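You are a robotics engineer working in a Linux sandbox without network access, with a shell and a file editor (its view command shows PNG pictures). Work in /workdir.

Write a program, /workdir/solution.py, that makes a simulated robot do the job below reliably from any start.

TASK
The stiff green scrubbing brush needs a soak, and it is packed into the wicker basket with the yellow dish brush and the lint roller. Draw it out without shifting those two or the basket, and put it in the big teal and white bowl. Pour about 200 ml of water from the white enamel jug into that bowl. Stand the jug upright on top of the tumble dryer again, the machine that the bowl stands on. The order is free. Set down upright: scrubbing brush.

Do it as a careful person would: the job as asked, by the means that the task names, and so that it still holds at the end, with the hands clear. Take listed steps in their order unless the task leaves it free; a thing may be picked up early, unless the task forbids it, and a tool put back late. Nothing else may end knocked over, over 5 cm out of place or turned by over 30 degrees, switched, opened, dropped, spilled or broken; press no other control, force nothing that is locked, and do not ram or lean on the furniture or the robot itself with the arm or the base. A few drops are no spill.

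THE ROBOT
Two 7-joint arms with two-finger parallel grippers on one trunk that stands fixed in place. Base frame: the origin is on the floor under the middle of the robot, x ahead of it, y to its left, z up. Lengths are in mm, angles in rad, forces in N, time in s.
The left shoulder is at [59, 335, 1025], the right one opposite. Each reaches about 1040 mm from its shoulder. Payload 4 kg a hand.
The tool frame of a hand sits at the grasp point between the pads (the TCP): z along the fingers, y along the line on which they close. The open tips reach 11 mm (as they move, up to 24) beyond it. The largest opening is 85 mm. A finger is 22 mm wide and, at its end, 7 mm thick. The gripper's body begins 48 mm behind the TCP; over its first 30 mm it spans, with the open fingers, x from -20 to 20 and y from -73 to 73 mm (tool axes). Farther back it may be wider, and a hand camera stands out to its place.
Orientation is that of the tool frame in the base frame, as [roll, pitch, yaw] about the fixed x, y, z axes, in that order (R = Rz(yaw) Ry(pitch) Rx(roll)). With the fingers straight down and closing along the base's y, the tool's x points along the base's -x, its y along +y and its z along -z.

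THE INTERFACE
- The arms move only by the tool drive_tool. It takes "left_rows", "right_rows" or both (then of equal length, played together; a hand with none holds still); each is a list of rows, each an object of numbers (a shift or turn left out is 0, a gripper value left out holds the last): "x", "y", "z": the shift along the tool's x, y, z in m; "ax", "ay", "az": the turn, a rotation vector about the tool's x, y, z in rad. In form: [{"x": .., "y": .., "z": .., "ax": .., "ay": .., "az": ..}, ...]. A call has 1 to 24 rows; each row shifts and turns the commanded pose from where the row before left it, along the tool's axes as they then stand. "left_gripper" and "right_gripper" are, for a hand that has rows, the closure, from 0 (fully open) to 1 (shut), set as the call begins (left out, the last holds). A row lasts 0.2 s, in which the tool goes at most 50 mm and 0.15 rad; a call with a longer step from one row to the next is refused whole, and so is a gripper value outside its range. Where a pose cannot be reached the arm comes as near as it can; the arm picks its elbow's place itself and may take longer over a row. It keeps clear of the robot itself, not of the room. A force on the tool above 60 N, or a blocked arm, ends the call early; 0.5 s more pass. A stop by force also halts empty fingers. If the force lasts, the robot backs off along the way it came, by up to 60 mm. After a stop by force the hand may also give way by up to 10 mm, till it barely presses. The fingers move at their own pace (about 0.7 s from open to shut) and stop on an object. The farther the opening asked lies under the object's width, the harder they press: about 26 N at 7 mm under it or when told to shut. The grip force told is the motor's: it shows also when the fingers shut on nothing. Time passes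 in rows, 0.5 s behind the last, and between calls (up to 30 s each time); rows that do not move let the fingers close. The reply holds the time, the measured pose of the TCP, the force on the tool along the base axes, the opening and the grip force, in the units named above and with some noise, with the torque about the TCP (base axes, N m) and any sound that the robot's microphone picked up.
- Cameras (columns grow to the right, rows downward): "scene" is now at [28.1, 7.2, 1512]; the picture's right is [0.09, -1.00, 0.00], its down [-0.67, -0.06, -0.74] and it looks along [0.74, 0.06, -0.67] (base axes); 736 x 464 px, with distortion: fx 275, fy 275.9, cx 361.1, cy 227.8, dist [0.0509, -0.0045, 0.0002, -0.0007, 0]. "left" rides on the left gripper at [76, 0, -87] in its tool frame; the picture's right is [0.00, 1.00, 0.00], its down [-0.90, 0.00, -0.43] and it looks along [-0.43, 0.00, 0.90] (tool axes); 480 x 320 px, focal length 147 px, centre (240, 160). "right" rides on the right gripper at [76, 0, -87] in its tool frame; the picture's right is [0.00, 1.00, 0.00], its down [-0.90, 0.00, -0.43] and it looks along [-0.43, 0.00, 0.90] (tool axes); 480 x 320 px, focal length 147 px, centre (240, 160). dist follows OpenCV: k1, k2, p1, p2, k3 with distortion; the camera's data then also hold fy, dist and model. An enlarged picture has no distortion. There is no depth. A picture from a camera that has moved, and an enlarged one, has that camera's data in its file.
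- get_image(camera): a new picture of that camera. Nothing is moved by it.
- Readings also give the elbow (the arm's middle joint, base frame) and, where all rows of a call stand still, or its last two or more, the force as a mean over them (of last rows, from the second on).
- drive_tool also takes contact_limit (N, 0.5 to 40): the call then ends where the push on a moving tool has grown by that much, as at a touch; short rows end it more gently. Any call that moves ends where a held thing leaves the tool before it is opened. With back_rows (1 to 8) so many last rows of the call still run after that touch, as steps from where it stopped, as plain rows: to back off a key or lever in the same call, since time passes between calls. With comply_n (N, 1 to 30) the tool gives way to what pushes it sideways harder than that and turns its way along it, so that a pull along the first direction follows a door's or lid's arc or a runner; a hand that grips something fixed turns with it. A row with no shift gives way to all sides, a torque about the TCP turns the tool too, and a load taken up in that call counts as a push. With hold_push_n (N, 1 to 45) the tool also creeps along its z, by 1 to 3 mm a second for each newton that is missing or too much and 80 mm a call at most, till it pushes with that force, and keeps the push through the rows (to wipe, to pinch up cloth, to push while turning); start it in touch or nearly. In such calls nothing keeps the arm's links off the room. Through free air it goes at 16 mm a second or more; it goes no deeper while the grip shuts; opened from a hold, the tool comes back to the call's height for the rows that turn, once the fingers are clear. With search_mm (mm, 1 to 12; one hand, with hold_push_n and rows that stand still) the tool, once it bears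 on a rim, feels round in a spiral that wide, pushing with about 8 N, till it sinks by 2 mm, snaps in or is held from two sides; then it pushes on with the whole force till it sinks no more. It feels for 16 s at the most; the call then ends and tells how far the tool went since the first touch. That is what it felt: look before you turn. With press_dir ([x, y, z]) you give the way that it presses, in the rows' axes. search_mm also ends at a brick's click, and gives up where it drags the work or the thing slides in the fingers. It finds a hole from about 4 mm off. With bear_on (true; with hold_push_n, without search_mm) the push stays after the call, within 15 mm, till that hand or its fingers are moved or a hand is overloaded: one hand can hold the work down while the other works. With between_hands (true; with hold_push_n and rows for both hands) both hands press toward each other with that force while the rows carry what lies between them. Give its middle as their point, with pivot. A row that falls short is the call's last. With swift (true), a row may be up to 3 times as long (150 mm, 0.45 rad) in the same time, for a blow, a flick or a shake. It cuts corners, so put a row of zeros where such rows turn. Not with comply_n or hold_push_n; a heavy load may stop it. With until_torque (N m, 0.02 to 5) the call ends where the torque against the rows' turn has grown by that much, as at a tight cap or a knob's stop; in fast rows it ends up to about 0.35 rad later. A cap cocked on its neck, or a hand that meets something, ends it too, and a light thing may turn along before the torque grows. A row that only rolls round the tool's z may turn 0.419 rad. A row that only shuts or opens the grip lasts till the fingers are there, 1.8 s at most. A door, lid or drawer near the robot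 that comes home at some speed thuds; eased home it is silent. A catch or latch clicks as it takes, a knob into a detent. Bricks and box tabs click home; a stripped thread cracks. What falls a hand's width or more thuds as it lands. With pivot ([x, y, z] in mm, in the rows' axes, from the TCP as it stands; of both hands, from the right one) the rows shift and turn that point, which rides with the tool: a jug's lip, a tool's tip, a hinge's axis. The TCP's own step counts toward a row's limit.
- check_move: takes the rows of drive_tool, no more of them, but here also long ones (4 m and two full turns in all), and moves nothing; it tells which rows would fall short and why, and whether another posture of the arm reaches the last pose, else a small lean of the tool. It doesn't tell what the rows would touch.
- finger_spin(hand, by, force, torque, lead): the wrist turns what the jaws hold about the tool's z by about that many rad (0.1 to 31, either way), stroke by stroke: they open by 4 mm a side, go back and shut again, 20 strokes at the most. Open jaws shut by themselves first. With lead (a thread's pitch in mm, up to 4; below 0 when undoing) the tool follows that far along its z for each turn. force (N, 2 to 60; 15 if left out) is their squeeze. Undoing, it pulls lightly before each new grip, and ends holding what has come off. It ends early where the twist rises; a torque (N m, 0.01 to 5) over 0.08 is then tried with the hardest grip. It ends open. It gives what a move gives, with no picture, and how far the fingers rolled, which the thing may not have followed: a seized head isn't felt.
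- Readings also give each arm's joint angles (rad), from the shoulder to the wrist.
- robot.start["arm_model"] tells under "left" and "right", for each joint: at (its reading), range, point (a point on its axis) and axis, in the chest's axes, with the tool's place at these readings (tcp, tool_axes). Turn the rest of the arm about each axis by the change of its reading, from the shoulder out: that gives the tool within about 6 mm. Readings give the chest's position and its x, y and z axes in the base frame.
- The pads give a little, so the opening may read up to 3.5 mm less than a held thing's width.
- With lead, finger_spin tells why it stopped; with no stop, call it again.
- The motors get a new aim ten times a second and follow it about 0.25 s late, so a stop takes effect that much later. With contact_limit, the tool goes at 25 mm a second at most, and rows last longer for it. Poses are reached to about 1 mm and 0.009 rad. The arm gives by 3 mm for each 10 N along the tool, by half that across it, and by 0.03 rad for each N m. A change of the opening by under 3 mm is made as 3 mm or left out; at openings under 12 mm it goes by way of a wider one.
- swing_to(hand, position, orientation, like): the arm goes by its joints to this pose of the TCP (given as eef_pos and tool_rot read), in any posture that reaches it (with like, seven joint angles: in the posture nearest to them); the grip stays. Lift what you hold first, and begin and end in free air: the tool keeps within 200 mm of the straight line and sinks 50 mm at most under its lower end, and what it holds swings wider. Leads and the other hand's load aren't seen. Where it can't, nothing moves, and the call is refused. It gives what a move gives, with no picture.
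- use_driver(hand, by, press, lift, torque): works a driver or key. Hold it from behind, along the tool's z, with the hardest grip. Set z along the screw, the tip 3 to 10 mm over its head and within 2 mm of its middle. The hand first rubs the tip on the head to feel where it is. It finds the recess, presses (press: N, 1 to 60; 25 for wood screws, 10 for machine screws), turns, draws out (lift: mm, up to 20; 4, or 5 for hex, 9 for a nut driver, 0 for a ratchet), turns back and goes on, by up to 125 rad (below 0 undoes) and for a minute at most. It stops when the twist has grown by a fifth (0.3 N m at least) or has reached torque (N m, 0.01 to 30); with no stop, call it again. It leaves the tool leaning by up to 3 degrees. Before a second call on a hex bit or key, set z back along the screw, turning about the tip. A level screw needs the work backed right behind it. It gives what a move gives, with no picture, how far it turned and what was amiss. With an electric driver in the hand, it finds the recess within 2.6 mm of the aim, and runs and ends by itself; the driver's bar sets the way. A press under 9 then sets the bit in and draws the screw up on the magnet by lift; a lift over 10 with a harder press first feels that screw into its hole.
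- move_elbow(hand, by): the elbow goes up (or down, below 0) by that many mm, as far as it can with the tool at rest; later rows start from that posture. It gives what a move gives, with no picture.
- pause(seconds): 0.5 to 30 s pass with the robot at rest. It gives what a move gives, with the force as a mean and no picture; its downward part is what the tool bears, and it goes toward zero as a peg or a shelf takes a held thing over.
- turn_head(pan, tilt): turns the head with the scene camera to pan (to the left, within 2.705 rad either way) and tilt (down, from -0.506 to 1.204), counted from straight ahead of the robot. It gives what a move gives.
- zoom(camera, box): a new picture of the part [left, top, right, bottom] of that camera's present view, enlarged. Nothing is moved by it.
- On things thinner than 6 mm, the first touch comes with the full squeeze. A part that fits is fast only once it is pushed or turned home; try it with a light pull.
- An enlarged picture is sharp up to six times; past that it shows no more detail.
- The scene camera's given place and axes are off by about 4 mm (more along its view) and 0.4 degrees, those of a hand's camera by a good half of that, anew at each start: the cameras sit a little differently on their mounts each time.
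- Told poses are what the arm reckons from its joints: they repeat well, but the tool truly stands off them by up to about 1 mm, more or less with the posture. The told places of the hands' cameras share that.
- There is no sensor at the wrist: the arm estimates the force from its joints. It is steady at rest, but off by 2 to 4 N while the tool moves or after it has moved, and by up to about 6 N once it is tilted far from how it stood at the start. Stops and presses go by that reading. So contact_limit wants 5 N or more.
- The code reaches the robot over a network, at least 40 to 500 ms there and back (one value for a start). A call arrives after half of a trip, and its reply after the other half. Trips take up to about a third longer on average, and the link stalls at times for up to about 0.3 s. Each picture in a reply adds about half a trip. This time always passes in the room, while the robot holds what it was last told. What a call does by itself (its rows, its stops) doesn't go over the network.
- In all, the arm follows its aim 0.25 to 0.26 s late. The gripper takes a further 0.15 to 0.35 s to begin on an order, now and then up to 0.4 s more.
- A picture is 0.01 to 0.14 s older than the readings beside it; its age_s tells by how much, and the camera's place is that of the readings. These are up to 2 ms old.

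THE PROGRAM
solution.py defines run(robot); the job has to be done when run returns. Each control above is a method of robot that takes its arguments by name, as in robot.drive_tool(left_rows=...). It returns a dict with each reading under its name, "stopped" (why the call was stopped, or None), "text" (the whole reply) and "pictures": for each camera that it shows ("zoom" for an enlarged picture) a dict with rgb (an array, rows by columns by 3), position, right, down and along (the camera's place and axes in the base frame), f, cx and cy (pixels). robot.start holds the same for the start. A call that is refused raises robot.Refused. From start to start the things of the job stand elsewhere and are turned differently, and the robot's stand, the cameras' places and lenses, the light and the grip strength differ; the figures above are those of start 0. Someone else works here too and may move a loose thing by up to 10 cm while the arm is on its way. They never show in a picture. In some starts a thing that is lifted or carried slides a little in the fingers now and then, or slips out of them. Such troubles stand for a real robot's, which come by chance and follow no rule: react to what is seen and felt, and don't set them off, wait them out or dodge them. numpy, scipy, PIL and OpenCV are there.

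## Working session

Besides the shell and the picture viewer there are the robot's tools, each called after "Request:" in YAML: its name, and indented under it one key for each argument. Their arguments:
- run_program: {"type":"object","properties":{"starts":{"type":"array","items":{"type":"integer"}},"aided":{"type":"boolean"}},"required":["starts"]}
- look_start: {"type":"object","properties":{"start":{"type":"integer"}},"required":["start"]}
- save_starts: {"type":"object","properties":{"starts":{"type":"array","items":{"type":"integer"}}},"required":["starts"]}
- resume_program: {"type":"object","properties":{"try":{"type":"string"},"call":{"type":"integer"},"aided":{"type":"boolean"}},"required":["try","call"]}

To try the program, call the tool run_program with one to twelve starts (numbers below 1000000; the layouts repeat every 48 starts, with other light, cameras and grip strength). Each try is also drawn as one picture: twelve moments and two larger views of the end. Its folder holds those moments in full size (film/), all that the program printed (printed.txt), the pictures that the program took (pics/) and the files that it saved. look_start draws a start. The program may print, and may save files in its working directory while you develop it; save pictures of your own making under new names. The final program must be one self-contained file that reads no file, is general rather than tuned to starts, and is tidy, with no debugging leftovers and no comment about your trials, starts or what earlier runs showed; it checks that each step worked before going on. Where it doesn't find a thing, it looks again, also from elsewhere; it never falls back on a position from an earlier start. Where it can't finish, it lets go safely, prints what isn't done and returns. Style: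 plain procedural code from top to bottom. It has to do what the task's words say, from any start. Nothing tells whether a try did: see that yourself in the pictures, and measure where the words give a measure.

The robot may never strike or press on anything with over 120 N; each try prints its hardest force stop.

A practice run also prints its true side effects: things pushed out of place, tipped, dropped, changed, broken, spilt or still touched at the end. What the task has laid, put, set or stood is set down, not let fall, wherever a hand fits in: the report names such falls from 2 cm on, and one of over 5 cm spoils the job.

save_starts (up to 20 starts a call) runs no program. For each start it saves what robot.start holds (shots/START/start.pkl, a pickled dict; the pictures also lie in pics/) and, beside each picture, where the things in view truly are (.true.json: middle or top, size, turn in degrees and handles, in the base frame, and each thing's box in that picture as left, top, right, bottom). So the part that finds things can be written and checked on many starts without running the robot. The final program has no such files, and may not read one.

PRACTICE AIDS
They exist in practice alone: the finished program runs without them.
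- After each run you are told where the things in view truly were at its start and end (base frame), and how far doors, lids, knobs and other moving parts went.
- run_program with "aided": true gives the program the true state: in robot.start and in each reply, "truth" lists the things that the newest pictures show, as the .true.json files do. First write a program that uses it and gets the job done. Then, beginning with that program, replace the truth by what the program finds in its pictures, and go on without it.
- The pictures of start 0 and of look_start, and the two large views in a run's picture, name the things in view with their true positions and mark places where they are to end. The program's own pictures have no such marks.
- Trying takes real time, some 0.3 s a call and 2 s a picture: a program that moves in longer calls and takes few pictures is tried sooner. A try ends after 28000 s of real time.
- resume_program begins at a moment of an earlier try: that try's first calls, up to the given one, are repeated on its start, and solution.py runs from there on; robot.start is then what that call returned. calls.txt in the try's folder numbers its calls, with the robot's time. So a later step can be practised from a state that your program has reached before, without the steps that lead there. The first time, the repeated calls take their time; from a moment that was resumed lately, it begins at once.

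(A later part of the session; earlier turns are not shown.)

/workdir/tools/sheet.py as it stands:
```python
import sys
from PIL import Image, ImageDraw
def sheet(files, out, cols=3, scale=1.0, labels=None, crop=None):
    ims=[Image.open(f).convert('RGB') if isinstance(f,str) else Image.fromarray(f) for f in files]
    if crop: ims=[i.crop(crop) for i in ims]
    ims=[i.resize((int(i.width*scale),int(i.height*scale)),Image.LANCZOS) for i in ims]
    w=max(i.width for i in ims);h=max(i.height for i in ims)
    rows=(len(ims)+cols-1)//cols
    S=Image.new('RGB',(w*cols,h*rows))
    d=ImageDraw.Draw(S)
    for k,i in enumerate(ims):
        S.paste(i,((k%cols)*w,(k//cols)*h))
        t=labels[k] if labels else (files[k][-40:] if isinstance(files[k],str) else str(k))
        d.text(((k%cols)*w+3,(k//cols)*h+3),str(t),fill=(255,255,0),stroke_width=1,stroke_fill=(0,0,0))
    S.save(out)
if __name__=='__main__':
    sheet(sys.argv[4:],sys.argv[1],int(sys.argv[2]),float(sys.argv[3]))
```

```bash
cd /workdir; cat src/v_see.py; cat src/v_rest.py
```

```text
# ---------------------------------------------------------------- pictures

def unit(vectors):
    return vectors / np.maximum(np.linalg.norm(vectors, axis=-1, keepdims=True), 1e-9)


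def pixels(picture, points):
    """The columns and rows at which points of the base frame show."""
    away = np.asarray(points, float) - picture["position"]
    depth = np.maximum(away @ picture["along"], 1.0)[..., None]
    return [picture["cx"], picture["cy"]] + picture["f"] * (away @ np.c_[picture["right"], picture["down"]]) / depth


def sample(picture, image, points):
    """An image's values at points of the base frame; not a number outside the picture."""
    spots = pixels(picture, points) - 0.5
    return ndimage.map_coordinates(image, [spots[..., 1], spots[..., 0]], order=1, cval=np.nan)


def colours(picture, blur=0.8):
    """The red, green and blue planes, with the grain smoothed away."""
    return cv2.split(cv2.GaussianBlur(picture["rgb"].astype(np.float32), (0, 0), blur))


def brightness(picture):
    grey = sum(colours(picture))
    return grey / np.percentile(grey, 75)


def level_grid(centre, height, half, grain):
    """A square grid of level points round a centre."""
    steps = np.arange(-half, half + grain / 2, grain)
    x, y = np.meshgrid(centre[0] + steps, centre[1] + steps)
    return np.dstack([x, y, np.full_like(x, height)])


def find_bands(picture, image, centre, height, half, inner, outer, faint):
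    """The likeliest middles, best first, of a bright, level, round band with these radii."""
    grain = outer / 50.0
    grid = level_grid(centre, height, half + outer, grain)
    slopes = np.nan_to_num(np.gradient(sample(picture, image, grid)))
    slopes /= np.sqrt((slopes ** 2).sum(axis=0) + faint ** 2)
    spokes = level_grid((0.0, 0.0), 0.0, 53 * grain, grain)
    radius = np.linalg.norm(spokes, axis=2)
    band = np.exp(-((radius - inner) / grain) ** 2) - np.exp(-((radius - outer) / grain) ** 2)
    score = sum(cv2.filter2D(slope, -1, band * unit(spokes)[..., axis], borderType=cv2.BORDER_CONSTANT)
                for slope, axis in zip(slopes, (1, 0)))
    peaks = score == ndimage.maximum_filter(score, 9)
    return grid[peaks][np.argsort(-score[peaks])[:3], :2]


def find_edges(picture, image, points, tangents, span):
    """Search across each piece of an outline, as far as span, for where the image darkens outward.

    Seen from the camera, the outside lies to the right of each tangent. Returns the outward directions,
    how far out each edge lies, and its contrast."""
    rays = points - picture["position"]
    outward = unit(np.cross(rays, tangents))
    steps = np.linspace(-span, span, 25)
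    half = np.maximum(np.abs(rays @ picture["along"]) / picture["f"], 0.4)[:, None, None] * outward[:, None]
    probes = points[:, None] + steps[:, None] * outward[:, None]
    drops = np.nan_to_num(sample(picture, image, probes - half) - sample(picture, image, probes + half))
    best = drops.argmax(axis=1)
    within = (best > 0) & (best < len(steps) - 1)
    return outward, steps[best], np.maximum(drops.max(axis=1), 0.0) * within


def fit_outline(picture, image, outline, values, spans, faint, stiffness=0.0):
    """Adjust the values that place an outline till it lies on the image's edges.

    outline(values) gives points and tangents, the latter zero where hidden; stiffness holds each value near
    its first guess. Returns the values and, for each point, how well an edge bears it out, from 0 to 1."""
    guess = values = np.array(values, float)
    for span in spans:
        points, tangents = outline(values)
        outward, offsets, contrast = find_edges(picture, image, points, tangents, span)
        weights = contrast / np.hypot(contrast, faint)

        def misfits(trial):
            return ((outline(trial)[0] - points) * outward).sum(axis=1) - offsets

        values = optimize.least_squares(lambda trial: np.r_[weights * misfits(trial), stiffness * (trial - guess)],
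                                        values, loss="cauchy", f_scale=span / 5, x_scale="jac", max_nfev=8).x
    return values, weights * (np.abs(misfits(values)) < 0.6 * span)


def circle_edge(centre, radius, height, count=72):
    """A level circle's points and tangents, for a thing that is bright within the circle."""
    points = ring(radius, height, count)
    return points + [centre[0], centre[1], 0.0], np.cross([0.0, 0.0, 1.0], points)


def finger_edges(tool):
    """The edges of the two fully open pads that the hand's own camera sees against what lies beyond."""
    points, tangents = [], []
    for side in (1.0, -1.0):
        corners = np.array([(8.2, 48.7, 11.1), (8.2, 42.7, 11.1), (-11.1, 42.7, 11.1), (-11.1, 42.7, -20.0)])
        corners[:, 1] *= side
        for start, end in zip(corners, corners[1:]):
            points += [start + share * (end - start) for share in np.linspace(0.2, 0.8, 8)]
            tangents += [side * (end - start)] * 8
    return place(tool, points), np.array(tangents) @ tool[:3, :3].T


def camera_error(picture, tool):
    """How far a hand's camera sits from its given place, in tool axes, judged by the open fingers; or None."""
    def outline(error):
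        return finger_edges(tool @ shift(*-error))

    grey = brightness(picture)
    black = np.nanmedian(sample(picture, grey, place(tool, [(0.0, y, z) for y in (-44.0, 44.0) for z in (-8, -14)])))
    error = fit_outline(picture, -np.minimum(grey, black + 0.15), outline, (0, 0, 0), (12.0, 8.0, 4.0), 0.05, 0.03)[0]
    error, borne = fit_outline(picture, -grey, outline, error, (2.5, 1.5, 1.5), 0.1, 0.03)
    return error if borne.mean() > 0.7 else None


# ---------------------------------------------------------------- seeing the jug

def jug_rim(inset):
    """The rim, that far in from its outer edge, with the spout drawn out opposite the handle."""
    angles = np.radians(np.arange(2.5, 360.0, 5.0))
    spout = np.maximum(1.0 - np.abs(angles - np.pi) / 0.61, 0.0) ** 2
    radius = JUG_RADIUS - inset + 11.2 * spout
    return np.c_[radius * np.cos(angles), radius * np.sin(angles), JUG_HEIGHT - 2.4 * spout]


def jug_edges(pose, eye):
    """The two edges of the rim and the two sides of the handle, as seen from a place."""
    eye = place(inverse(pose), eye)
    outer, inner = jug_rim(0.0), jug_rim(JUG_WALL)
    spine = np.array([(r, 0.0, 124.3) for r in np.arange(54.0, 75.0, 1.5)]
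                     + [(JUG_BAR, 0.0, z) for z in np.arange(115.0, 55.0, -5.0)])
    along = np.where(spine[:, :1] < JUG_BAR, [1.0, 0.0, 0.0], [0.0, 0.0, -1.0])
    aside = 3.4 * unit(np.cross(spine - eye, along))
    passing = spine + (eye - spine) * np.linspace(0.0, 0.5, 24)[:, None, None]
    along *= ~((np.linalg.norm(passing[..., :2], axis=2) < 52.0) & (passing[..., 2] < 152.0)).any(axis=0)[:, None]
    points = np.vstack([outer, inner, spine + aside, spine - aside])
    tangents = np.vstack([np.gradient(outer, axis=0), -np.gradient(inner, axis=0), along, -along])
    return place(pose, points), tangents @ pose[:3, :3].T


def standing(values):
    return shift(values[0], values[1], TOP) @ about_z(values[2])


def spot_jug(picture, centre, half):
    """The pose of the upright jug within some distance of a place, or None."""
    image, eye = brightness(picture), picture["position"]
    turns = np.radians(np.arange(0.0, 360.0, 3.0))
    best, most = None, 0.0
    for x, y in find_bands(picture, image, centre, TOP + JUG_HEIGHT, half, JUG_RADIUS - JUG_WALL, JUG_RADIUS, 0.01):
        contrasts = np.array([find_edges(picture, image, *jug_edges(standing((x, y, turn)), eye), 1.8)[2]
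                              for turn in turns])
        scores = (contrasts / np.hypot(contrasts, 0.04)).sum(axis=1)
        peaks = scores == ndimage.maximum_filter(scores, 9, mode="wrap")
        for turn in turns[peaks][np.argsort(-scores[peaks])[:3]]:
            values, borne = fit_outline(picture, image, lambda trial: jug_edges(standing(trial), eye), (x, y, turn),
                                        (2.5, 2.0, 1.5), 0.03)
            if borne.sum() > most:
                best, most = standing(values), borne.sum()
    return best, most


def spot_held_jug(picture, expected):
    """The pose of the jug in the hand, allowing for it to have sagged, swivelled or slid; or None."""
    image, eye = brightness(picture), picture["position"]

    def pose(values):
        return expected @ shift(*(JUG_GRIP + values[3:])) @ spin(values[:3]) @ shift(*-JUG_GRIP)

    def outline(values):
        return jug_edges(pose(values), eye)

    guesses = [np.array([0.0, -sag, swivel, 0.0, 0.0, 0.0])
               for sag in np.arange(-0.05, 0.26, 0.05) for swivel in np.arange(-0.4, 0.31, 0.05)]
    contrasts = np.array([find_edges(picture, image, *outline(guess), 4.0)[2] for guess in guesses])
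    scores = (contrasts / np.hypot(contrasts, 0.04)).sum(axis=1)
    fits = [fit_outline(picture, image, outline, guess, (6.0, 4.0, 2.5, 1.5), 0.03, np.array([3, 3, 3, 1, 0.3, 0.3]))
            for guess in [np.zeros(6)] + [guesses[index] for index in np.argsort(-scores)[:3]]]
    values, borne = max(fits, key=lambda fit: fit[1].sum())
    return pose(values), borne.sum()


def inner_radius(height):
    return 42.7 + 0.021 * height


def jug_content(pose, level):
    """The millilitres in the jug when its water stands at a level of the base frame."""
    x, y = np.mgrid[-46.0:46.5, -46.0:46.5]
    surface = (level - pose[2, 3] - pose[2, 0] * x - pose[2, 1] * y) / pose[2, 2]
    floor = np.maximum((np.hypot(x, y) - inner_radius(0.0)) / 0.021, JUG_FLOOR)
    return np.maximum(np.minimum(surface, JUG_HEIGHT) - floor, 0.0).sum() / 1000.0


def spot_water(picture, pose):
    """The millilitres in a jug of known pose, from the line where the water meets its wall; or None."""
    eye = place(inverse(pose), picture["position"])
    spokes = ring(1.0, 0.0, 90)
    rise = spokes @ pose[2, :3]
    red = -np.log(colours(picture)[0] + 10.0)

    def outline(values):
        heights = (values[0] - pose[2, 3] - inner_radius(0.0) * rise) / (pose[2, 2] + 0.021 * rise)
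        points = spokes * inner_radius(heights)[:, None] + np.outer(heights, [0.0, 0.0, 1.0])
        at_rim = points + (eye - points) * ((JUG_HEIGHT - heights) / (eye[2] - heights))[:, None]
        seen = (np.linalg.norm(at_rim[:, :2], axis=1) < 42.0) & (heights > JUG_FLOOR) & (heights < 125.0)
        points = place(pose, points)
        return points, np.gradient(points, axis=0) * seen[:, None]

    levels = pose[2, 3] + np.arange(-25.0, 135.0, 1.0)
    scores = np.array([np.minimum(find_edges(picture, red, *outline([level]), 0.8)[2], 0.12).sum()
                       for level in levels])
    peaks = (scores == ndimage.maximum_filter(scores, 9)) & (scores > 0.6 * scores.max())
    level, borne = fit_outline(picture, red, outline, [levels[peaks][-1]], (1.5, 1.0), 0.05)
    return jug_content(pose, level[0]), borne.sum(), level[0]


# ---------------------------------------------------------------- seeing the bowl, the basket and the brush

def spot_bowl(picture, centre, half):
    """The middle of the bowl within some distance of a place, by its teal rim; or None."""
    red, green, blue = colours(picture)
    teal = (green + blue - 2 * red) / (red + green + blue + 30.0)

    def outline(values):
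        inner, outer = circle_edge(values, BOWL_INSIDE, BOWL_RIM + values[2]), \
            circle_edge(values, BOWL_RADIUS, BOWL_RIM + values[2])
        return np.vstack([inner[0], outer[0]]), np.vstack([-inner[1], outer[1]])

    guess = find_bands(picture, teal, centre, BOWL_RIM, half, BOWL_INSIDE, BOWL_RADIUS, 0.02)[0]
    values, borne = fit_outline(picture, teal, outline, (*guess, 0.0), (8.0, 4.0, 2.5), 0.03, np.array([0, 0, 0.3]))
    return shift(values[0], values[1], TOP + values[2]), borne.mean()


def basket_edges(pose):
    """The outer edge of the basket's rim."""
    (long, wide), shares = BASKET_HALF, np.linspace(-0.8, 0.8, 15)
    half = np.r_[np.c_[np.full(15, long), wide * shares], np.c_[-long * shares, np.full(15, wide)]]
    points = np.c_[np.r_[half, -half], np.full(60, BASKET_RIM - TOP - 5.0)]
    tangents = np.repeat([(0.0, 1.0, 0.0), (-1.0, 0.0, 0.0), (0.0, -1.0, 0.0), (1.0, 0.0, 0.0)], 15, axis=0)
    return place(pose, points), tangents @ pose[:3, :3].T


def spot_basket(picture, centre, half):
    """The pose of the wicker basket within some distance of a place, or None."""
    _, green, blue = colours(picture, 2.0)
    wicker = np.clip(((green - blue) / (green + blue + 10.0) - 0.12) / 0.1, 0.0, 1.0)
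    places = level_grid(centre, 0.0, half, 12.0).reshape(-1, 1, 3)
    guesses = []
    for turn in np.radians(np.arange(-90.0, 90.0, 10.0)):
        points, tangents = basket_edges(about_z(turn) @ shift(z=TOP))
        out = np.cross(tangents, [0.0, 0.0, 1.0])
        scores = np.nan_to_num(sample(picture, wicker, places + points - 8.0 * out)
                               - sample(picture, wicker, places + points + 22.0 * out)).mean(axis=1)
        guesses.append((scores.max(), *places[scores.argmax(), 0, :2], turn))
    values, borne = fit_outline(picture, wicker, lambda trial: basket_edges(standing(trial)), max(guesses)[1:],
                                (20.0, 12.0, 8.0), 0.1)
    return standing(values), borne.mean()


def brush_edges(pose):
    """The outline of the brush's back, which is pointed toward its x."""
    side = np.array([(-83.0, 16.0), (-70.0, 23.5), (25.0, 30.3), (50.0, 28.7), (68.0, 13.2), (77.6, 0.0)])
    corners = np.vstack([side[:-1] * [1.0, -1.0], side[::-1], side[:1] * [1.0, -1.0]])
    lengths = np.r_[0.0, np.cumsum(np.linalg.norm(np.diff(corners, axis=0), axis=1))]
    marks = np.linspace(0.0, lengths[-1], 80, endpoint=False)
    points = place(pose, np.c_[np.interp(marks, lengths, corners[:, 0]), np.interp(marks, lengths, corners[:, 1]),
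                               np.full(80, 39.0)])
    return points, np.gradient(points, axis=0)


def greenness(picture):
    red, green, blue = colours(picture, 1.0)
    return np.clip((green - np.maximum(red, blue)) / (green + 12.0), 0.0, 0.3)


def spot_brush(picture, centre, half):
    """The pose of the upright brush, with its foot at the height of a place near which it stands; or None."""
    green = greenness(picture)
    grid = level_grid(centre, centre[2] + 45.0, half, 2.0)
    labels, count = ndimage.label(ndimage.binary_opening(np.nan_to_num(sample(picture, green, grid)) > 0.18, iterations=2))
    if count == 0:
        return None
    patch = grid[labels == np.bincount(labels[labels > 0]).argmax()][:, :2]
    along = np.linalg.eigh(np.cov(patch.T))[1][:, 1]

    def pose(values):
        return shift(z=centre[2] - TOP) @ standing(values)

    fits = [fit_outline(picture, green, lambda trial: brush_edges(pose(trial)),
                        (*(patch.mean(axis=0) + offset * along), np.arctan2(along[1], along[0]) + flip),
                        (18.0, 10.0, 6.0, 4.0), 0.05)
            for flip in (0.0, np.pi) for offset in (-15.0, 0.0, 15.0)]
    values, borne = max(fits, key=lambda fit: fit[1].sum())
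    return pose(values), borne.mean()
```

```bash
cd /workdir; cat src/dev.py src/b_truth.py src/c_try.py; cat tools/lib.py tools/fake.py
```

```text
import pickle
LOG = open('log.txt', 'w', buffering=1)
np.set_printoptions(precision=2, suppress=True, linewidth=200)
TRUTH = {}
def log(*a): print(f"{now.get('time',0):6.1f}", *a, file=LOG)
def dev_move(hand, aim, reply):
    d, a = gap(tool_pose(hand), aim)
    log('  ', hand[0], tool_pose(hand)[:3, 3].round(), f'err {d:.1f} {a:.3f}', 'F', now[hand+'_force'], 'w', now[hand+'_width'], now[hand+'_gripper_force'], 'q', joint_angles(hand))
    for l in reply['text'].split('\n'):
        if not l.startswith(('left_', 'right_', 'time', 'chest', 'head', 'left joints', 'right joints')): log('   !', l)
SHOTS = [0]
def dev_shot(tag, pic, reply, **more):
    T = {t['name']: t for t in reply.get('truth', [])}
    TRUTH.update(T)
    SHOTS[0] += 1
    q = dict(pic); q['png'] = cv2.imencode('.png', q.pop('rgb'))[1]
    pickle.dump(dict(pic=q, truth=dict(TRUTH), fresh=list(T), now={k: v for k, v in now.items() if k not in ('truth', 'text', 'arm_model')}, **more), open(f'shot_{SHOTS[0]:03d}_{tag}.pkl', 'wb'))
    log('shot', SHOTS[0], tag, *[f"| {n.split()[-1]} {T[n]['centre']} y{T[n]['yaw']} t{T[n]['tilt']}" for n in ('enamel watering jug', 'teal mixing bowl', 'scrubbing brush') if n in T])
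def project(picture, points):
    away = np.asarray(points, float) - picture["position"]
    depth = away @ picture["along"]
    return np.stack([picture["cx"] + picture["f"] * (away @ picture["right"]) / depth, picture["cy"] + picture["f"] * (away @ picture["down"]) / depth], -1)
views = {}
def snap(robot, camera, tag):
    reply = robot.get_image(camera=camera); pic = reply['pictures'][camera]; views[camera] = pic
    dev_shot(tag, pic, reply); return pic
def close_up(robot, camera, points, tag, **more):
    view = dict(views[camera])
    if camera != 'scene':
        pose = tool_pose(camera)
        view.update(position=place(pose, CAMERA_IN_TOOL), right=pose[:3, 1], down=pose[:3, :3] @ [-0.903, 0, -0.43], along=pose[:3, :3] @ [-0.43, 0, 0.903])
    uv = project(view, points); h, w = view['rgb'].shape[:2]
    lo = np.clip(uv.min(0), 0, [w, h]); hi = np.clip(uv.max(0), 0, [w, h])
    reply = robot.zoom(camera=camera, box=[int(lo[0]), int(lo[1]), int(hi[0]), int(hi[1])])
    dev_shot(tag, reply['pictures']['zoom'], reply, **more); return reply['pictures']['zoom']
def true_jug():
    t = TRUTH['enamel watering jug']
    return shift(*t['centre'][:2], TOP) @ about_z(np.radians(t['yaw'])) @ shift(-14)
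def true_brush():
    t = TRUTH['scrubbing brush']
    return shift(*t['centre'][:2], t['foot_top_z'][0]) @ about_z(np.radians(t['yaw']))
def survey(robot):
    snap(robot, 'scene', 'scene')
    b = TRUTH['scrubbing brush']['centre']
    room = dict(bowl=np.array(TRUTH['teal mixing bowl']['centre'][:2]), basket=shift(b[0]+3, b[1], TOP), jug=true_jug())
    room['wall'] = max(place(room['jug'], jug_outline())[:, 0].max() + 8, b[0]+183)
    close_up(robot, 'scene', np.vstack([ring(260, z) + [room['bowl'][0]+250, room['bowl'][1], 0] for z in (850, 1000)]), 'scenejug')
    return room
def look_at_jug(robot, jug):
    close_up(robot, 'right', place(jug, np.vstack([ring(125, 150), ring(60, 0)])), 'jugtop')
    return true_jug()
PINCH_LEAN = 1.02
PINCH_OPENING = 26.0
HANDLE_LEANS = (1.0, 1.15, 1.3)


def overhead(hand, point, back, height):
    course = bearing(hand, point)
    for lean in (0.7, 0.8, 0.9, 1.0):
        pose = shift(point[0], point[1], height) @ about_z(course) @ shift(-back) @ pointing(0.0, lean) @ shift(*-CAMERA_IN_TOOL)
        if within_reach(hand, pose):
            return pose
    raise Trouble("out of reach")


def rim_pinch(jug, course, side):
    depth = 13.0
    ahead = depth * (np.tan(PINCH_LEAN) - 1 / np.tan(PINCH_LEAN)) / 2
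    corner = shift(ahead, side * (JUG_RADIUS - JUG_WALL + 0.5), JUG_HEIGHT - depth)
    return shift(*jug[:3, 3]) @ about_z(course) @ corner @ pointing(0.0, PINCH_LEAN) @ shift(11.0, 0.0, -24.5)


def handle_grip(jug, lean):
    return jug @ shift(JUG_BAR, 0.0, 101.0) @ pointing(np.pi / 2 + 0.17, lean) @ shift(z=-8.0)


def handle_lean(jug, room):
    for lean in HANDLE_LEANS:
        grip = handle_grip(jug, lean)
        way = [grip @ shift(z=-back) for back in (0.0, 25.0, 50.0)]
        lifted = shift(z=60.0) @ grip
        if all(within_reach("right", pose) for pose in way + [lifted]) and \
                min(clearance(place(pose, hand_outline(PINCH_OPENING)), room) for pose in way) > 8.0:
            return lean
    return None


def turn_needed(jug, room):
    step = np.radians(5)
    best = None
    for way in (1, -1):
        for count in range(1, 66):
            turned = jug @ about_z(way * count * step)
            if clearance(place(turned, handle_outline()), room) < 4.0:
                break
            if abs(wrap(heading(turned) + np.pi / 2 + 0.17 - bearing("right", jug[:3, 3]) - 0.15)) < 0.5 and all(handle_lean(turned @ about_z(off), room) for off in (-0.15, 0.0, 0.15)):
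                if best is None or count * step < abs(best):
                    best = way * count * step
                break
    return best


def strokes(jug, room, wanted):
    step = np.copysign(np.radians(5), wanted)
    ahead = bearing("right", jug[:3, 3])
    courses = ahead + 0.15 + step * np.arange(-12, 13)
    found = []
    for side in (1, -1):
        poses = [rim_pinch(jug, course, side) for course in courses]
        free = [within_reach("right", shift(z=25.0) @ pose) and clearance(place(pose, hand_outline(PINCH_OPENING)), room) > 8.0 for pose in poses]
        for first, course in enumerate(courses):
            if not free[first] or abs(wrap(course + side * np.pi / 2 - heading(jug))) > np.radians(118):
                continue
            last = first
            while last + 1 < len(courses) and free[last + 1] and last - first < min(round(wanted / step), 18):
                last += 1
            if last > first:
                found.append((first - last, abs(first + last - 24), poses[first:last + 1]))
    return [poses for _, _, poses in sorted(found, key=lambda stroke: stroke[:2])]


def turn_jug(robot, jug, room):
    wanted = turn_needed(jug, room)
    log('turn needed', wanted and np.degrees(wanted))
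    look = overhead("right", jug[:3, 3], 85.0, 1205.0)
    for arc in strokes(jug, room, wanted):
        lift = shift(z=35.0) @ shift(*(-12 * np.r_[np.cos(bearing('right', jug[:3, 3])), np.sin(bearing('right', jug[:3, 3]))]))
        above, after = shift(z=25.0) @ arc[0], shift(z=25.0) @ arc[-1]
        if get_ready(robot, "right", [look, above] + arc + [after, look]):
            break
    else:
        raise Trouble("no stroke")
    log('stroke', (len(arc) - 1) * 5)
    set_opening(robot, "right", PINCH_OPENING)
    move(robot, "right", [look, above])
    snap(robot, 'right', 'prepinch')
    log(follow(robot, "right", [arc[0]], 6.0, touch=8.0))
    set_opening(robot, "right", 0.0)
    snap(robot, 'right', 'pinch')
    move(robot, "right", arc[1:], 20.0, 0.06)
    snap(robot, 'right', 'turned')
    set_opening(robot, "right", PINCH_OPENING)
    move(robot, "right", [after], 10.0)
    set_opening(robot, "right", 85.0)


def pouring(bowl, course, tilt):
    inset = 55.0
    height = BOWL_RIM + 20.0 + min(JUG_LIP[2] * np.cos(tilt), (BOWL_RADIUS - inset) / max(np.tan(tilt), 1e-3))
    return shift(bowl[0], bowl[1], height) @ about_z(course) @ shift(inset) @ about_y(-tilt) @ shift(*-JUG_LIP)


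def run(robot):
    note(robot.start)
    learn_arms(robot.start)
    views.update(robot.start['pictures']); TRUTH.update({t['name']: t for t in robot.start['truth']})
    for hand in ("right", "left"):
        swing(robot, hand, standby(hand), postures(hand, standby(hand))[0])
        close_up(robot, hand, place(tool_pose(hand), [[11, -60, 25], [-11, 60, -30]]), 'fingers' + hand)
    note(robot.turn_head(pan=0.0, tilt=0.72))
    room = survey(robot)
    jug = room['jug']
    for attempt in range(8):
        look = overhead("right", jug[:3, 3], 85.0, 1205.0)
        get_ready(robot, 'right', [look])
        move(robot, "right", [look])
        jug = look_at_jug(robot, jug)
        log('jug', jug[:3, 3], np.degrees(heading(jug)))
        lean = handle_lean(jug, room)
        if lean and abs(wrap(heading(jug) + np.pi / 2 + 0.17 - bearing("right", jug[:3, 3]) - 0.15)) < 0.7:
            break
        turn_jug(robot, jug, room)
    grip = handle_grip(jug, lean)
    held = inverse(jug) @ grip
    before = grip @ shift(z=-50.0)
    course = bearing('right', jug[:3, 3])
    high = shift(-30 * np.cos(course), -30 * np.sin(course), 120.0) @ grip
    for course in np.radians([-55, -45, -65, -35, -75, -85, -25]):
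        tilts = [pouring(room['bowl'], course, t) @ held for t in np.radians(np.arange(0, 86, 5))]
        way = [look, shift(z=70) @ before, before, grip, shift(z=30) @ grip, high] + tilts + tilts[::-1] + [high, grip, before]
        if get_ready(robot, 'right', way):
            break
    else:
        raise Trouble('no pour')
    log('lean', lean, 'pour course', np.degrees(course))
    set_opening(robot, "right", PINCH_OPENING)
    move(robot, 'right', way[:3])
    snap(robot, 'right', 'pregrip')
    log(follow(robot, "right", [grip], 6.0, touch=8.0))
    snap(robot, 'right', 'ingrip')
    set_opening(robot, "right", 0.0)
    snap(robot, 'right', 'gripped')
    move(robot, 'right', [shift(z=20) @ grip], 6.0)
    snap(robot, 'right', 'lifted')
    move(robot, 'right', [high], 15.0)
    move(robot, 'right', tilts[:1], 20.0, 0.06)
    snap(robot, 'right', 'held0')
    around = np.vstack([ring(125, z) + [*room['bowl'], 0] for z in (870, 950)])
    close_up(robot, 'scene', around, 'bowl')
    last = 0
    for t in (35, 50, 56, 62, 68, 74):
        move(robot, 'right', [pouring(room['bowl'], course, a) @ held for a in np.radians(np.linspace(last, t, 8)[1:])], 20.0, 0.05 if t < 40 else 0.015)
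        last = t
        note(robot.pause(seconds=3))
        snap(robot, 'right', f'held{t}')
        close_up(robot, 'scene', around, 'bowl')
    move(robot, 'right', [pouring(room['bowl'], course, a) @ held for a in np.radians(np.linspace(last, 0, 15)[1:])], 20.0, 0.06)
    move(robot, 'right', [high], 20.0, 0.06)
    snap(robot, 'right', 'heldback')
    move(robot, 'right', [shift(z=15) @ grip], 15.0)
    log(follow(robot, "right", [shift(z=-3) @ grip], 3.0, touch=8.0))
    snap(robot, 'right', 'down')
    set_opening(robot, "right", PINCH_OPENING)
    move(robot, 'right', [before], 10.0)
    move(robot, 'right', [shift(z=70) @ before, look])
    set_opening(robot, "right", 85.0)
    look_at_jug(robot, jug)
    retire(robot, 'right')
    room = survey(robot)
    close_up(robot, 'scene', around, 'bowl')
    brush = true_brush()
    grip = brush @ shift(-5, 0, 81) @ pointing(0, 0.45)
    look = overhead('left', brush[:3, 3], 60.0, 1170.0)
    course = bearing('left', room['bowl'])
    goal = shift(*room['bowl'], 882) @ about_z(course) @ inverse(brush) @ grip
    log(get_ready(robot, 'left', [look, shift(z=90) @ grip, grip, shift(z=145) @ grip, shift(z=121) @ goal, goal]))
    move(robot, 'left', [look])
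    close_up(robot, 'left', place(brush, np.vstack([ring(140, 0), ring(140, 84)])), 'brushtop')
    brush = true_brush()
    grip = brush @ shift(-5, 0, 81) @ pointing(0, 0.45)
    set_opening(robot, 'left', 55)
    move(robot, 'left', [shift(z=80) @ grip])
    snap(robot, 'left', 'prebrush')
    log(follow(robot, "left", [grip], 10.0, touch=8.0))
    set_opening(robot, 'left', 0)
    snap(robot, 'left', 'brushgrip')
    move(robot, 'left', [shift(z=145) @ grip], 15.0)
    snap(robot, 'left', 'brushup')
    move(robot, 'left', [shift(z=121) @ goal], 25.0)
    snap(robot, 'left', 'brushover')
    move(robot, 'left', [shift(z=20) @ goal], 20.0)
    log(follow(robot, "left", [shift(z=-12) @ goal], 3.0, touch=6.0))
    set_opening(robot, 'left', 55)
    move(robot, 'left', [shift(z=100) @ goal], 20.0)
    snap(robot, 'left', 'brushdone')
    retire(robot, 'left')
    snap(robot, 'scene', 'end')
    close_up(robot, 'scene', around, 'bowlend')
import sys, numpy as np, cv2, time
sys.path.insert(0, '/workdir/tools')
from ds import *
from sheet import sheet
import types
def build(*names):
    m = types.ModuleType('m'); src = ''.join(open(f'/workdir/src/{n}.py').read() for n in names)
    exec(compile(src, 'm', 'exec'), m.__dict__); return m
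def truejug(m, s):
    t = s['truth']['enamel watering jug']
    return m.shift(*t['centre'][:2], 850) @ m.about_z(np.radians(t['yaw'])) @ m.shift(-14)
def toolpose(m, s, hand):
    m.now.update(s['now']); return m.tool_pose(hand)
def dots(m, pic, points, scale=1, col=(255,0,0), im=None, ok=None):
    if im is None: im = cv2.resize(pic['rgb'], None, fx=scale, fy=scale, interpolation=cv2.INTER_CUBIC)
    for k, (u, v) in enumerate(m.pixels(pic, points) * scale):
        if abs(u) < 1e4 and abs(v) < 1e4:
            c = col if ok is None or ok[k] < 0.5 else (0, 255, 0)
            cv2.circle(im, (int(u), int(v)), 1, c, -1)
    return im
np.set_printoptions(precision=1, suppress=True, linewidth=220)
import glob
def runs(pattern): return sorted(glob.glob('/workdir/runs/' + pattern), key=lambda p: (p.split('/')[-1][:3], int(p.split('start')[-1])))
def load_run(m, folder, hands=('right',)):
    """all shots of a run with the hand cameras corrected"""
    L = shots(folder + '/shot_*.pkl'); err = {}
    for hand, tags in (('right', ('jugtop',)), ('left', ('brushwide', 'brushtop'))):
        for s in L:
            if hand in hands and hand not in err and any(t in s['path'] for t in tags):
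                e = m.camera_error(s['pic'], toolpose(m, s, hand))
                if e is not None: err[hand] = e
    for s in L:
        s['tag'] = s['path'].split('_')[-1][:-4]; s['start'] = folder.split('start')[-1]
        for hand in err:
            tool = toolpose(m, s, hand)
            if np.linalg.norm(s['pic']['position'] - m.place(tool, m.CAMERA_IN_TOOL)) < 10:
                s['pic']['position'] = s['pic']['position'] + tool[:3, :3] @ err[hand]
    return L
def truebrush(m, s):
    t = s['truth']['scrubbing brush']
    return m.shift(*t['centre'][:2], t['foot_top_z'][0]) @ m.about_z(np.radians(t['yaw']))
def truebowl(s): return np.array(s['truth']['teal mixing bowl']['centre'][:2])
# kinematic stand-in for planning checks only
import sys,pickle,json,time,os
import numpy as np
src=open('/workdir/solution.py').read()
os.chdir('/tmp')
def trial(s):
    G={};exec(src,G)
    st=pickle.load(open(f'/workdir/shots/{s}/start.pkl','rb'))
    T={}
    for c in ('left','right','scene'):
        for t in json.load(open(f'/workdir/shots/{s}/pics/000_{c}.true.json'))['things']: T[t['name']]=t
    st['truth']=list(T.values())
    R=G['Rotation'];ev=[]
    class Rb:
        start=st
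        def __init__(s): s.q={h:np.array(st[h+'_joint angles']) for h in('left','right')};s.w={'left':85,'right':85};s.sw=0
        def rep(s):
            r={'stopped':None,'text':'time','truth':list(T.values()),'time':0,'pictures':dict(st['pictures'],zoom=st['pictures']['scene'])}
            for h in s.q:
                P=G['chain'](G['arms'][h],s.q[h])[0]
                r.update({h+'_eef_pos':P[:3,3],h+'_tool_rot':R.from_matrix(P[:3,:3]).as_euler('xyz'),h+'_joint angles':s.q[h],h+'_width':s.w[h]})
            return r
        def swing_to(s,hand,position,orientation,like): s.q[hand]=np.array(like);s.sw+=1;return s.rep()
        def drive_tool(s,**k):
            for h in s.q:
                if h+'_gripper' in k: s.w[h]=85*(1-k[h+'_gripper'])
                P=P0=G['chain'](G['arms'][h],s.q[h])[0]
                for r in k.get(h+'_rows',[]):
                    P=P@G['shift'](*[1000*r.get(a,0) for a in'xyz'])@G['spin']([r.get('a'+a,0) for a in'xyz'])
                    q=G['settle'](h,s.q[h],P)[0]
                    if q is not None: s.q[h]=q
                if h=='right' and s.w[h]==0 and abs(P[2,3]-1008)<8 and abs(P0[2,3]-P[2,3])<2:
                    J=P@np.linalg.inv(P0)@G['true_jug']()@G['shift'](14);t=T['enamel watering jug'];t['centre']=list(J[:3,3]);t['yaw']=np.degrees(G['heading'](J))
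            return s.rep()
        def __getattr__(s,n): return lambda **k:s.rep()
    G['dev_shot']=lambda tag,pic,reply,**m:G['TRUTH'].update(T)
    G['dev_move']=lambda *a:None
    G['log']=lambda *a:ev.append(' '.join(str(round(x,2) if isinstance(x,float) else x) for x in a)) if a[0] not in(None,True,'jug') else None
    t=time.time();rb=Rb()
    try: G['run'](rb)
    except G['Trouble'] as e: ev.append('TROUBLE '+str(e))
    print(s,'; '.join(ev),'swings',rb.sw,f'{time.time()-t:.1f}s')
for s in sys.argv[1:]: trial(int(s))
```

```bash
cd /workdir; cat src/x_grip.py src/c_head.py tools/ds.py tools/sheet.py tools/tab.py tools/lg.sh; python tools/tab.py 2>&1 | head -30; ls runs; ls runs/008_start2
```

```text
def hg(jug, lean, beta, s, h, y=0):
    return jug @ shift(JUG_BAR, 0.0, h) @ pointing(np.pi / 2 + np.radians(beta), lean) @ shift(y=y, z=-s)
def tj(robot, tag=None):
    r = robot.get_image(camera='right'); TRUTH.update({t['name']: t for t in r['truth']}); t = TRUTH['enamel watering jug']
    if tag: dev_shot(tag, r['pictures']['right'], r)
    return t
def run(robot):
    note(robot.start); learn_arms(robot.start)
    views.update(robot.start['pictures']); TRUTH.update({t['name']: t for t in robot.start['truth']})
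    swing(robot, 'right', standby('right'), postures('right', standby('right'))[1])
    set_opening(robot, 'right', 18)
    jug0 = true_jug()
    move(robot, 'right', [shift(z=60) @ hg(jug0, 1.0, 10, 60, 101)])
    for k, (L, b, s, h) in enumerate(VARIANTS):
        jug = true_jug()
        set_opening(robot, 'right', 18)
        y = 2.5
        follow(robot, 'right', [hg(jug, L, b, 55, h)])
        g = hg(jug, L, b, s, h)
        st = follow(robot, 'right', [hg(jug, L, b, 30, h, y), hg(jug, L, b, s, h, y)], 8)
        t00 = tj(robot); d0 = np.round(true_jug()[:2,3]-jug[:2,3])
        follow(robot, 'right', [g], 3)
        set_opening(robot, 'right', 0)
        t0 = tj(robot, f'g{k}'); out = [f"L{L} b{b} s{s} h{h}: {st} {d0} w{now['right_width']} F{now['right_gripper_force']} d{np.round(true_jug()[:2,3]-jug[:2,3])} y{t0['yaw']-np.degrees(heading(jug)):.0f} t{t0['tilt']}"]
        held = inverse(jug) @ g
        def tipped(t, up=0, a=0): return shift(z=up) @ jug @ shift(-46 + 80 * np.sin(t)) @ shift(JUG_BAR, 0, h) @ spin([a, 0, 0]) @ shift(-JUG_BAR, 0, -h) @ about_y(-t) @ shift(46) @ held
        T = np.radians(28)
        arc = [tipped(t, 1) for t in np.linspace(0, T, 8)[1:]]
        for name, poses in (('tip', arc), ('lo', [tipped(T, 16)]), ('up', [tipped(T, 35)]), ('p+', [tipped(T, 35, 0.2)]), ('p-', [tipped(T, 35, -0.2)]), ('t18', [tipped(T - 0.17, 35)]), ('end', [tipped(T, 35)])):
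            st = follow(robot, 'right', poses, 8, 0.05); note(robot.pause(seconds=1.0))
            t = tj(robot, f'e{k}' if name == 'end' else None)
            out.append(f"{name} w{now['right_width']} t{t['tilt']} y{t['yaw']-t0['yaw']:.0f}" + (f" Fz{now['right_force'][2]}" if name in ('up', 'tip') else ''))
            if st: out.append(st); break
        follow(robot, 'right', arc[::-1] + [g], 6, 0.05)
        t = tj(robot); out.append(f"down t{t['tilt']} y{t['yaw']-t0['yaw']:.0f} F{now['right_force']}")
        print(' | '.join(out))
        set_opening(robot, 'right', 18)
        follow(robot, 'right', [hg(jug, L, b, s, h, y), hg(jug, L, b, 30, h, y), hg(jug, L, b, 55, h)], 8)
        tj(robot)
VARIANTS = [(1.0, 10, 8, 101), (0.8, 15, 7, 100), (1.0, 10, 8, 107), (0.8, 15, 7, 104), (1.2, 8, 8, 107)]
PINCH_LEAN = 1.02
PINCH_OPENING = 26.0
HANDLE_LEANS = (1.0, 1.15, 1.3)


def overhead(hand, point, back, height):
    course = bearing(hand, point)
    for lean in (0.7, 0.8, 0.9, 1.0):
        pose = shift(point[0], point[1], height) @ about_z(course) @ shift(-back) @ pointing(0.0, lean) @ shift(*-CAMERA_IN_TOOL)
        if within_reach(hand, pose):
            return pose
    raise Trouble("out of reach")


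def rim_pinch(jug, course, side):
    depth = 13.0
    ahead = depth * (np.tan(PINCH_LEAN) - 1 / np.tan(PINCH_LEAN)) / 2
    corner = shift(ahead, side * (JUG_RADIUS - JUG_WALL + 0.5), JUG_HEIGHT - depth)
    return shift(*jug[:3, 3]) @ about_z(course) @ corner @ pointing(0.0, PINCH_LEAN) @ shift(11.0, 0.0, -24.5)


def handle_grip(jug, lean):
    return jug @ shift(JUG_BAR, 0.0, 101.0) @ pointing(np.pi / 2 + 0.17, lean) @ shift(z=-8.0)


def handle_lean(jug, room):
    for lean in HANDLE_LEANS:
        grip = handle_grip(jug, lean)
        way = [grip @ shift(z=-back) for back in (0.0, 25.0, 50.0)]
        lifted = shift(z=60.0) @ grip
        if all(within_reach("right", pose) for pose in way + [lifted]) and \
                min(clearance(place(pose, hand_outline(PINCH_OPENING)), room) for pose in way) > 8.0:
            return lean
    return None


def turn_needed(jug, room):
    step = np.radians(5)
    best = None
    for way in (1, -1):
        for count in range(1, 66):
            turned = jug @ about_z(way * count * step)
            if clearance(place(turned, handle_outline()), room) < 4.0:
                break
            if abs(wrap(heading(turned) + np.pi / 2 + 0.17 - bearing("right", jug[:3, 3]) - 0.15)) < 0.5 and all(handle_lean(turned @ about_z(off), room) for off in (-0.15, 0.0, 0.15)):
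                if best is None or count * step < abs(best):
                    best = way * count * step
                break
    return best


def strokes(jug, room, wanted):
    step = np.copysign(np.radians(5), wanted)
    ahead = bearing("right", jug[:3, 3])
    courses = ahead + 0.15 + step * np.arange(-12, 13)
    found = []
    for side in (1, -1):
        poses = [rim_pinch(jug, course, side) for course in courses]
        free = [within_reach("right", shift(z=25.0) @ pose) and clearance(place(pose, hand_outline(PINCH_OPENING)), room) > 8.0 for pose in poses]
        for first, course in enumerate(courses):
            if not free[first] or abs(wrap(course + side * np.pi / 2 - heading(jug))) > np.radians(118):
                continue
            last = first
            while last + 1 < len(courses) and free[last + 1] and last - first < min(round(wanted / step), 18):
                last += 1
            if last > first:
                found.append((first - last, abs(first + last - 24), poses[first:last + 1]))
    return [poses for _, _, poses in sorted(found, key=lambda stroke: stroke[:2])]


def turn_jug(robot, jug, room):
    wanted = turn_needed(jug, room)
    log('turn needed', wanted and np.degrees(wanted))
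    look = overhead("right", jug[:3, 3], 85.0, 1205.0)
    for arc in strokes(jug, room, wanted):
        lift = shift(z=35.0) @ shift(*(-12 * np.r_[np.cos(bearing('right', jug[:3, 3])), np.sin(bearing('right', jug[:3, 3]))]))
        above, after = shift(z=25.0) @ arc[0], shift(z=25.0) @ arc[-1]
        if get_ready(robot, "right", [look, above] + arc + [after, look]):
            break
    else:
        raise Trouble("no stroke")
    log('stroke', (len(arc) - 1) * 5)
    set_opening(robot, "right", PINCH_OPENING)
    move(robot, "right", [look, above])
    snap(robot, 'right', 'prepinch')
    log(follow(robot, "right", [arc[0]], 6.0, touch=8.0))
    set_opening(robot, "right", 0.0)
    snap(robot, 'right', 'pinch')
    move(robot, "right", arc[1:], 20.0, 0.06)
    snap(robot, 'right', 'turned')
    set_opening(robot, "right", PINCH_OPENING)
    move(robot, "right", [after], 10.0)
    set_opening(robot, "right", 85.0)


def pouring(bowl, course, tilt):
    inset = 55.0
    height = BOWL_RIM + 20.0 + min(JUG_LIP[2] * np.cos(tilt), (BOWL_RADIUS - inset) / max(np.tan(tilt), 1e-3))
    return shift(bowl[0], bowl[1], height) @ about_z(course) @ shift(inset) @ about_y(-tilt) @ shift(*-JUG_LIP)


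import pickle, glob, cv2, numpy as np
def shot(path):
    d = pickle.load(open(path, 'rb'))
    d['pic']['rgb'] = cv2.imdecode(d['pic'].pop('png'), -1)
    for k in ('position', 'right', 'down', 'along'): d['pic'][k] = np.array(d['pic'][k], float)
    d['path'] = path
    return d
def shots(pattern): return [shot(p) for p in sorted(glob.glob(pattern))]
import sys
from PIL import Image, ImageDraw
def sheet(files, out, cols=3, scale=1.0, labels=None, crop=None):
    ims=[Image.open(f).convert('RGB') if isinstance(f,str) else Image.fromarray(f) for f in files]
    if crop: ims=[i.crop(crop) for i in ims]
    ims=[i.resize((int(i.width*scale),int(i.height*scale)),Image.LANCZOS) for i in ims]
    w=max(i.width for i in ims);h=max(i.height for i in ims)
    rows=(len(ims)+cols-1)//cols
    S=Image.new('RGB',(w*cols,h*rows))
    d=ImageDraw.Draw(S)
    for k,i in enumerate(ims):
        S.paste(i,((k%cols)*w,(k//cols)*h))
        t=labels[k] if labels else (files[k][-40:] if isinstance(files[k],str) else str(k))
        d.text(((k%cols)*w+3,(k//cols)*h+3),str(t),fill=(255,255,0),stroke_width=1,stroke_fill=(0,0,0))
    S.save(out)
if __name__=='__main__':
    sheet(sys.argv[4:],sys.argv[1],int(sys.argv[2]),float(sys.argv[3]))
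import json,pickle,glob,sys,numpy as np
for s in sorted(int(p.split('/')[1]) for p in glob.glob('shots/*')):
    T={}
    for c in ('left','right','scene'):
        for t in json.load(open(f'shots/{s}/pics/000_{c}.true.json'))['things']: T[t['name']]=t
    d=pickle.load(open(f'shots/{s}/start.pkl','rb'))
    def f(n):
        t=T.get(n)
        if not t: return '-'
        return str([int(v) for v in t.get('centre',t.get('top'))])+f" y{t['yaw']:.0f}"
    print(s,'br',f('scrubbing brush'),'bowl',f('teal mixing bowl'),'jug',f('enamel watering jug'),'dry',f('tumble dryer top'),'dish',f('dish brush'),'lint',f('lint roller'), 'f',d['pictures']['scene']['f'], 'L',np.int_(d['left_eef_pos']),'R',np.int_(d['right_eef_pos']), 'ch', d['chest position'])
    if s<4: print(sorted(T), T['scrubbing brush']['size'], T['scrubbing brush']['handles'], T['enamel watering jug']['size'])
#!/bin/bash
sed -e 's/ q \[.*//; s/\.0\b//g; s/| bowl [^|]*//; s/  */ /g' runs/$1/log.txt
0 br [797, 143, 900] y0 bowl [617, -179, 898] y-67 jug [879, -235, 925] y66 dry [795, -20, 850] y-90 dish [800, 203, 878] y0 lint [800, 79, 884] y0 f 275.0 L [ 458  588 1156] R [ 373 -268 1156] ch [-0.1, 0.0, 1024.9]
['dish brush', 'enamel watering jug', 'lint roller', 'orange hand towel', 'scrubbing brush', 'teal mixing bowl', 'tumble dryer top', 'washing machine program dial'] [163.0, 63.0, 84.0] [[787.0, 143.0, 933.0]] [149.0, 100.0, 150.0]
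1 br [731, 180, 900] y0 bowl [649, -113, 898] y-11 jug [975, -121, 925] y-60 dry - dish [734, 240, 878] y0 lint [734, 116, 884] y0 f 312.6 L [ 330  551 1184] R [ 423 -179 1155] ch [0.1, -0.0, 1024.8]
['dish brush', 'enamel watering jug', 'lint roller', 'scrubbing brush', 'teal mixing bowl', 'tumble dryer power button', 'tumble dryer start button'] [163.0, 63.0, 84.0] [[721.0, 180.0, 933.0]] [149.0, 100.0, 150.0]
2 br [747, 188, 900] y0 bowl [641, -111, 898] y-175 jug [873, -176, 925] y125 dry [745, 30, 850] y-90 dish [750, 248, 878] y0 lint [750, 124, 884] y0 f 342.8 L [ 424  176 1156] R [ 337 -166 1222] ch [0.2, 0.0, 1024.8]
['dish brush', 'enamel watering jug', 'lint roller', 'scrubbing brush', 'teal mixing bowl', 'tumble dryer program dial', 'tumble dryer top', 'tumble dryer water tank', 'wicker basket'] [163.0, 63.0, 84.0] [[737.0, 188.0, 933.0]] [149.0, 100.0, 150.0]
3 br [618, 80, 900] y0 bowl [510, -197, 898] y-163 jug [856, -180, 925] y-90 dry [695, -20, 850] y-90 dish [621, 140, 878] y0 lint [621, 16, 884] y0 f 316.1 L [ 457   43 1155] R [ 379 -261 1156] ch [-0.1, 0.0, 1024.7]
['dish brush', 'enamel watering jug', 'lint roller', 'scrubbing brush', 'teal mixing bowl', 'tumble dryer power button', 'tumble dryer program dial', 'tumble dryer start button', 'tumble dryer top', 'tumble dryer water tank', 'wicker basket'] [163.0, 63.0, 84.0] [[608.0, 80.0, 933.0]] [149.0, 100.0, 150.0]
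4 br [721, 180, 900] y0 bowl [594, -90, 898] y-90 jug [866, -114, 925] y61 dry [795, 80, 850] y-90 dish [724, 240, 878] y0 lint [724, 116, 884] y0 f 341.9 L [ 329  553 1192] R [ 388 -244 1183] ch [0.1, -0.1, 1024.8]
5 br [765, 180, 900] y0 bowl [601, -73, 898] y-88 jug [837, -73, 925] y97 dry [795, 80, 850] y-90 dish [768, 240, 878] y0 lint [768, 116, 884] y0 f 373.2 L [ 413  201 1156] R [ 329 -181 1192] ch [-0.0, -0.2, 1024.9]
6 br [697, 235, 900] y0 bowl [536, -160, 898] y-27 jug [915, -82, 925] y30 dry [695, 30, 850] y-90 dish [700, 295, 878] y0 lint [700, 171, 884] y0 f 292.0 L [ 336  544 1156] R [ 328 -183 1188] ch [0.1, -0.2, 1024.7]
7 br [705, 130, 900] y0 bowl [553, -171, 898] y13 jug [764, -156, 925] y-86 dry [745, 30, 850] y-90 dish [708, 190, 878] y0 lint [708, 66, 884] y0 f 367.0 L [ 350  526 1156] R [ 397 -230 1156] ch [0.1, -0.1, 1024.6]
8 br [747, 200, 900] y0 bowl [624, -167, 898] y159 jug [888, -127, 925] y-162 dry [745, 30, 850] y-90 dish [750, 260, 878] y0 lint [750, 136, 884] y0 f 367.5 L [ 340  538 1156] R [ 377 -262 1156] ch [0.2, -0.1, 1024.9]
9 br [747, 213, 900] y0 bowl [564, -150, 898] y101 jug [808, -163, 925] y-90 dry [745, 30, 850] y-90 dish [750, 273, 878] y0 lint [750, 149, 884] y0 f 336.7 L [ 342  537 1156] R [ 316 -204 1216] ch [0.1, 0.1, 1024.8]
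10 br [747, 220, 900] y0 bowl [630, -116, 898] y-106 jug [871, -33, 925] y-136 dry [745, 80, 850] y-90 dish [750, 280, 878] y0 lint [750, 156, 884] y0 f 338.9 L [ 323  559 1206] R [ 352 -134 1156] ch [-0.0, 0.1, 1024.8]
11 br [697, 276, 900] y0 bowl [615, -65, 898] y-80 jug [881, -28, 925] y67 dry [695, 80, 850] y-90 dish [700, 336, 878] y0 lint [700, 212, 884] y0 f 333.7 L [ 312  573 1207] R [ 358 -113 1192] ch [0.1, 0.1, 1024.8]
12 br [697, 204, 900] y0 bowl [566, -178, 898] y78 jug [885, -170, 925] y86 dry [695, 30, 850] y-90 dish [700, 264, 878] y0 lint [700, 140, 884] y0 f 363.8 L [ 346  530 1198] R [ 333 -174 1211] ch [0.1, -0.0, 1024.7]
13 br [747, 136, 900] y0 bowl [571, -188, 898] y73 jug [961, -123, 925] y91 dry [745, -20, 850] y-90 dish [750, 196, 878] y0 lint [750, 72, 884] y0 f 318.8 L [ 349  525 1156] R [ 396 -234 1156] ch [0.0, -0.0, 1024.7]
14 br [715, 130, 900] y0 bowl [622, -150, 898] y95 jug [917, -123, 925] y86 dry [745, 30, 850] y-90 dish [718, 190, 878] y0 lint [718, 66, 884] y0 f 354.2 L [ 343  534 1185] R [ 329 -180 1188] ch [0.1, -0.1, 1024.8]
15 br [797, 121, 900] y0 bowl [657, -160, 898] y158 jug [912, -182, 925] y-151 dry [795, -20, 850] y-90 dish [800, 181, 878] y0 lint [800, 57, 884] y0 f 276.0 L [ 346  530 1195] R [ 411 -204 1156] ch [-0.1, -0.0, 1024.7]
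16 br [747, 237, 900] y0 bowl [577, -115, 898] y64 jug [861, -156, 925] y-10 dry [745, 80, 850] y-90 dish [750, 297, 878] y0 lint [750, 173, 884] y0 f 355.0 L [ 331  550 1183] R [ 416 -194 1156] ch [0.1, -0.1, 1024.9]
17 br [717, 180, 900] y0 bowl [608, -105, 898] y-102 jug [887, -142, 925] y56 dry [745, 80, 850] y-90 dish [720, 240, 878] y0 lint [720, 116, 884] y0 f 369.6 L [ 331  549 1155] R [ 343 -152 1177] ch [0.2, 0.1, 1024.7]
18 br [696, 180, 900] y0 bowl [602, -103, 898] y-2 jug [857, -55, 925] y172 dry [745, 80, 850] y-90 dish [699, 240, 878] y0 lint [699, 116, 884] y0 f 360.4 L [ 423  178 1156] R [ 425 -175 1156] ch [-0.1, 0.0, 1024.8]
19 br [797, 198, 900] y0 bowl [619, -96, 898] y-175 jug [911, -54, 925] y-76 dry [795, 30, 850] y-90 dish [800, 258, 878] y0 lint [800, 134, 884] y0 f 367.6 L [ 324  559 1204] R [ 398 -230 1156] ch [0.0, 0.3, 1024.8]
002_start0
003_start7
004_start7
005_start7
005_start8
006_start7
007_start7
008_start2
008_start3
008_start8
009_start3
010_start3
011_start3
012_start0
012_start1
012_start10
012_start11
012_start12
012_start13
012_start15
012_start16
012_start4
012_start5
012_start6
012_start9
calls.txt
film
film.png
log.txt
pics
printed.txt
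shot_001_fingersright.pkl
shot_002_fingersleft.pkl
shot_003_scene.pkl
shot_004_scenejug.pkl
shot_005_jugtop.pkl
shot_006_prepinch.pkl
shot_007_pinch.pkl
shot_008_turned.pkl
shot_009_jugtop.pkl
shot_010_prepinch.pkl
shot_011_pinch.pkl
shot_012_turned.pkl
shot_013_jugtop.pkl
shot_014_pregrip.pkl
shot_015_ingrip.pkl
shot_016_gripped.pkl
shot_017_lifted.pkl
shot_018_held0.pkl
shot_019_bowl.pkl
shot_020_held35.pkl
shot_021_bowl.pkl
shot_022_held50.pkl
shot_023_bowl.pkl
shot_024_held56.pkl
shot_025_bowl.pkl
shot_026_held62.pkl
shot_027_bowl.pkl
shot_028_held68.pkl
shot_029_bowl.pkl
shot_030_held74.pkl
shot_031_bowl.pkl
shot_032_heldback.pkl
shot_033_down.pkl
shot_034_jugtop.pkl
shot_035_scene.pkl
shot_036_scenejug.pkl
shot_037_bowl.pkl
shot_038_brushtop.pkl
shot_039_prebrush.pkl
shot_040_brushgrip.pkl
solution.py
```

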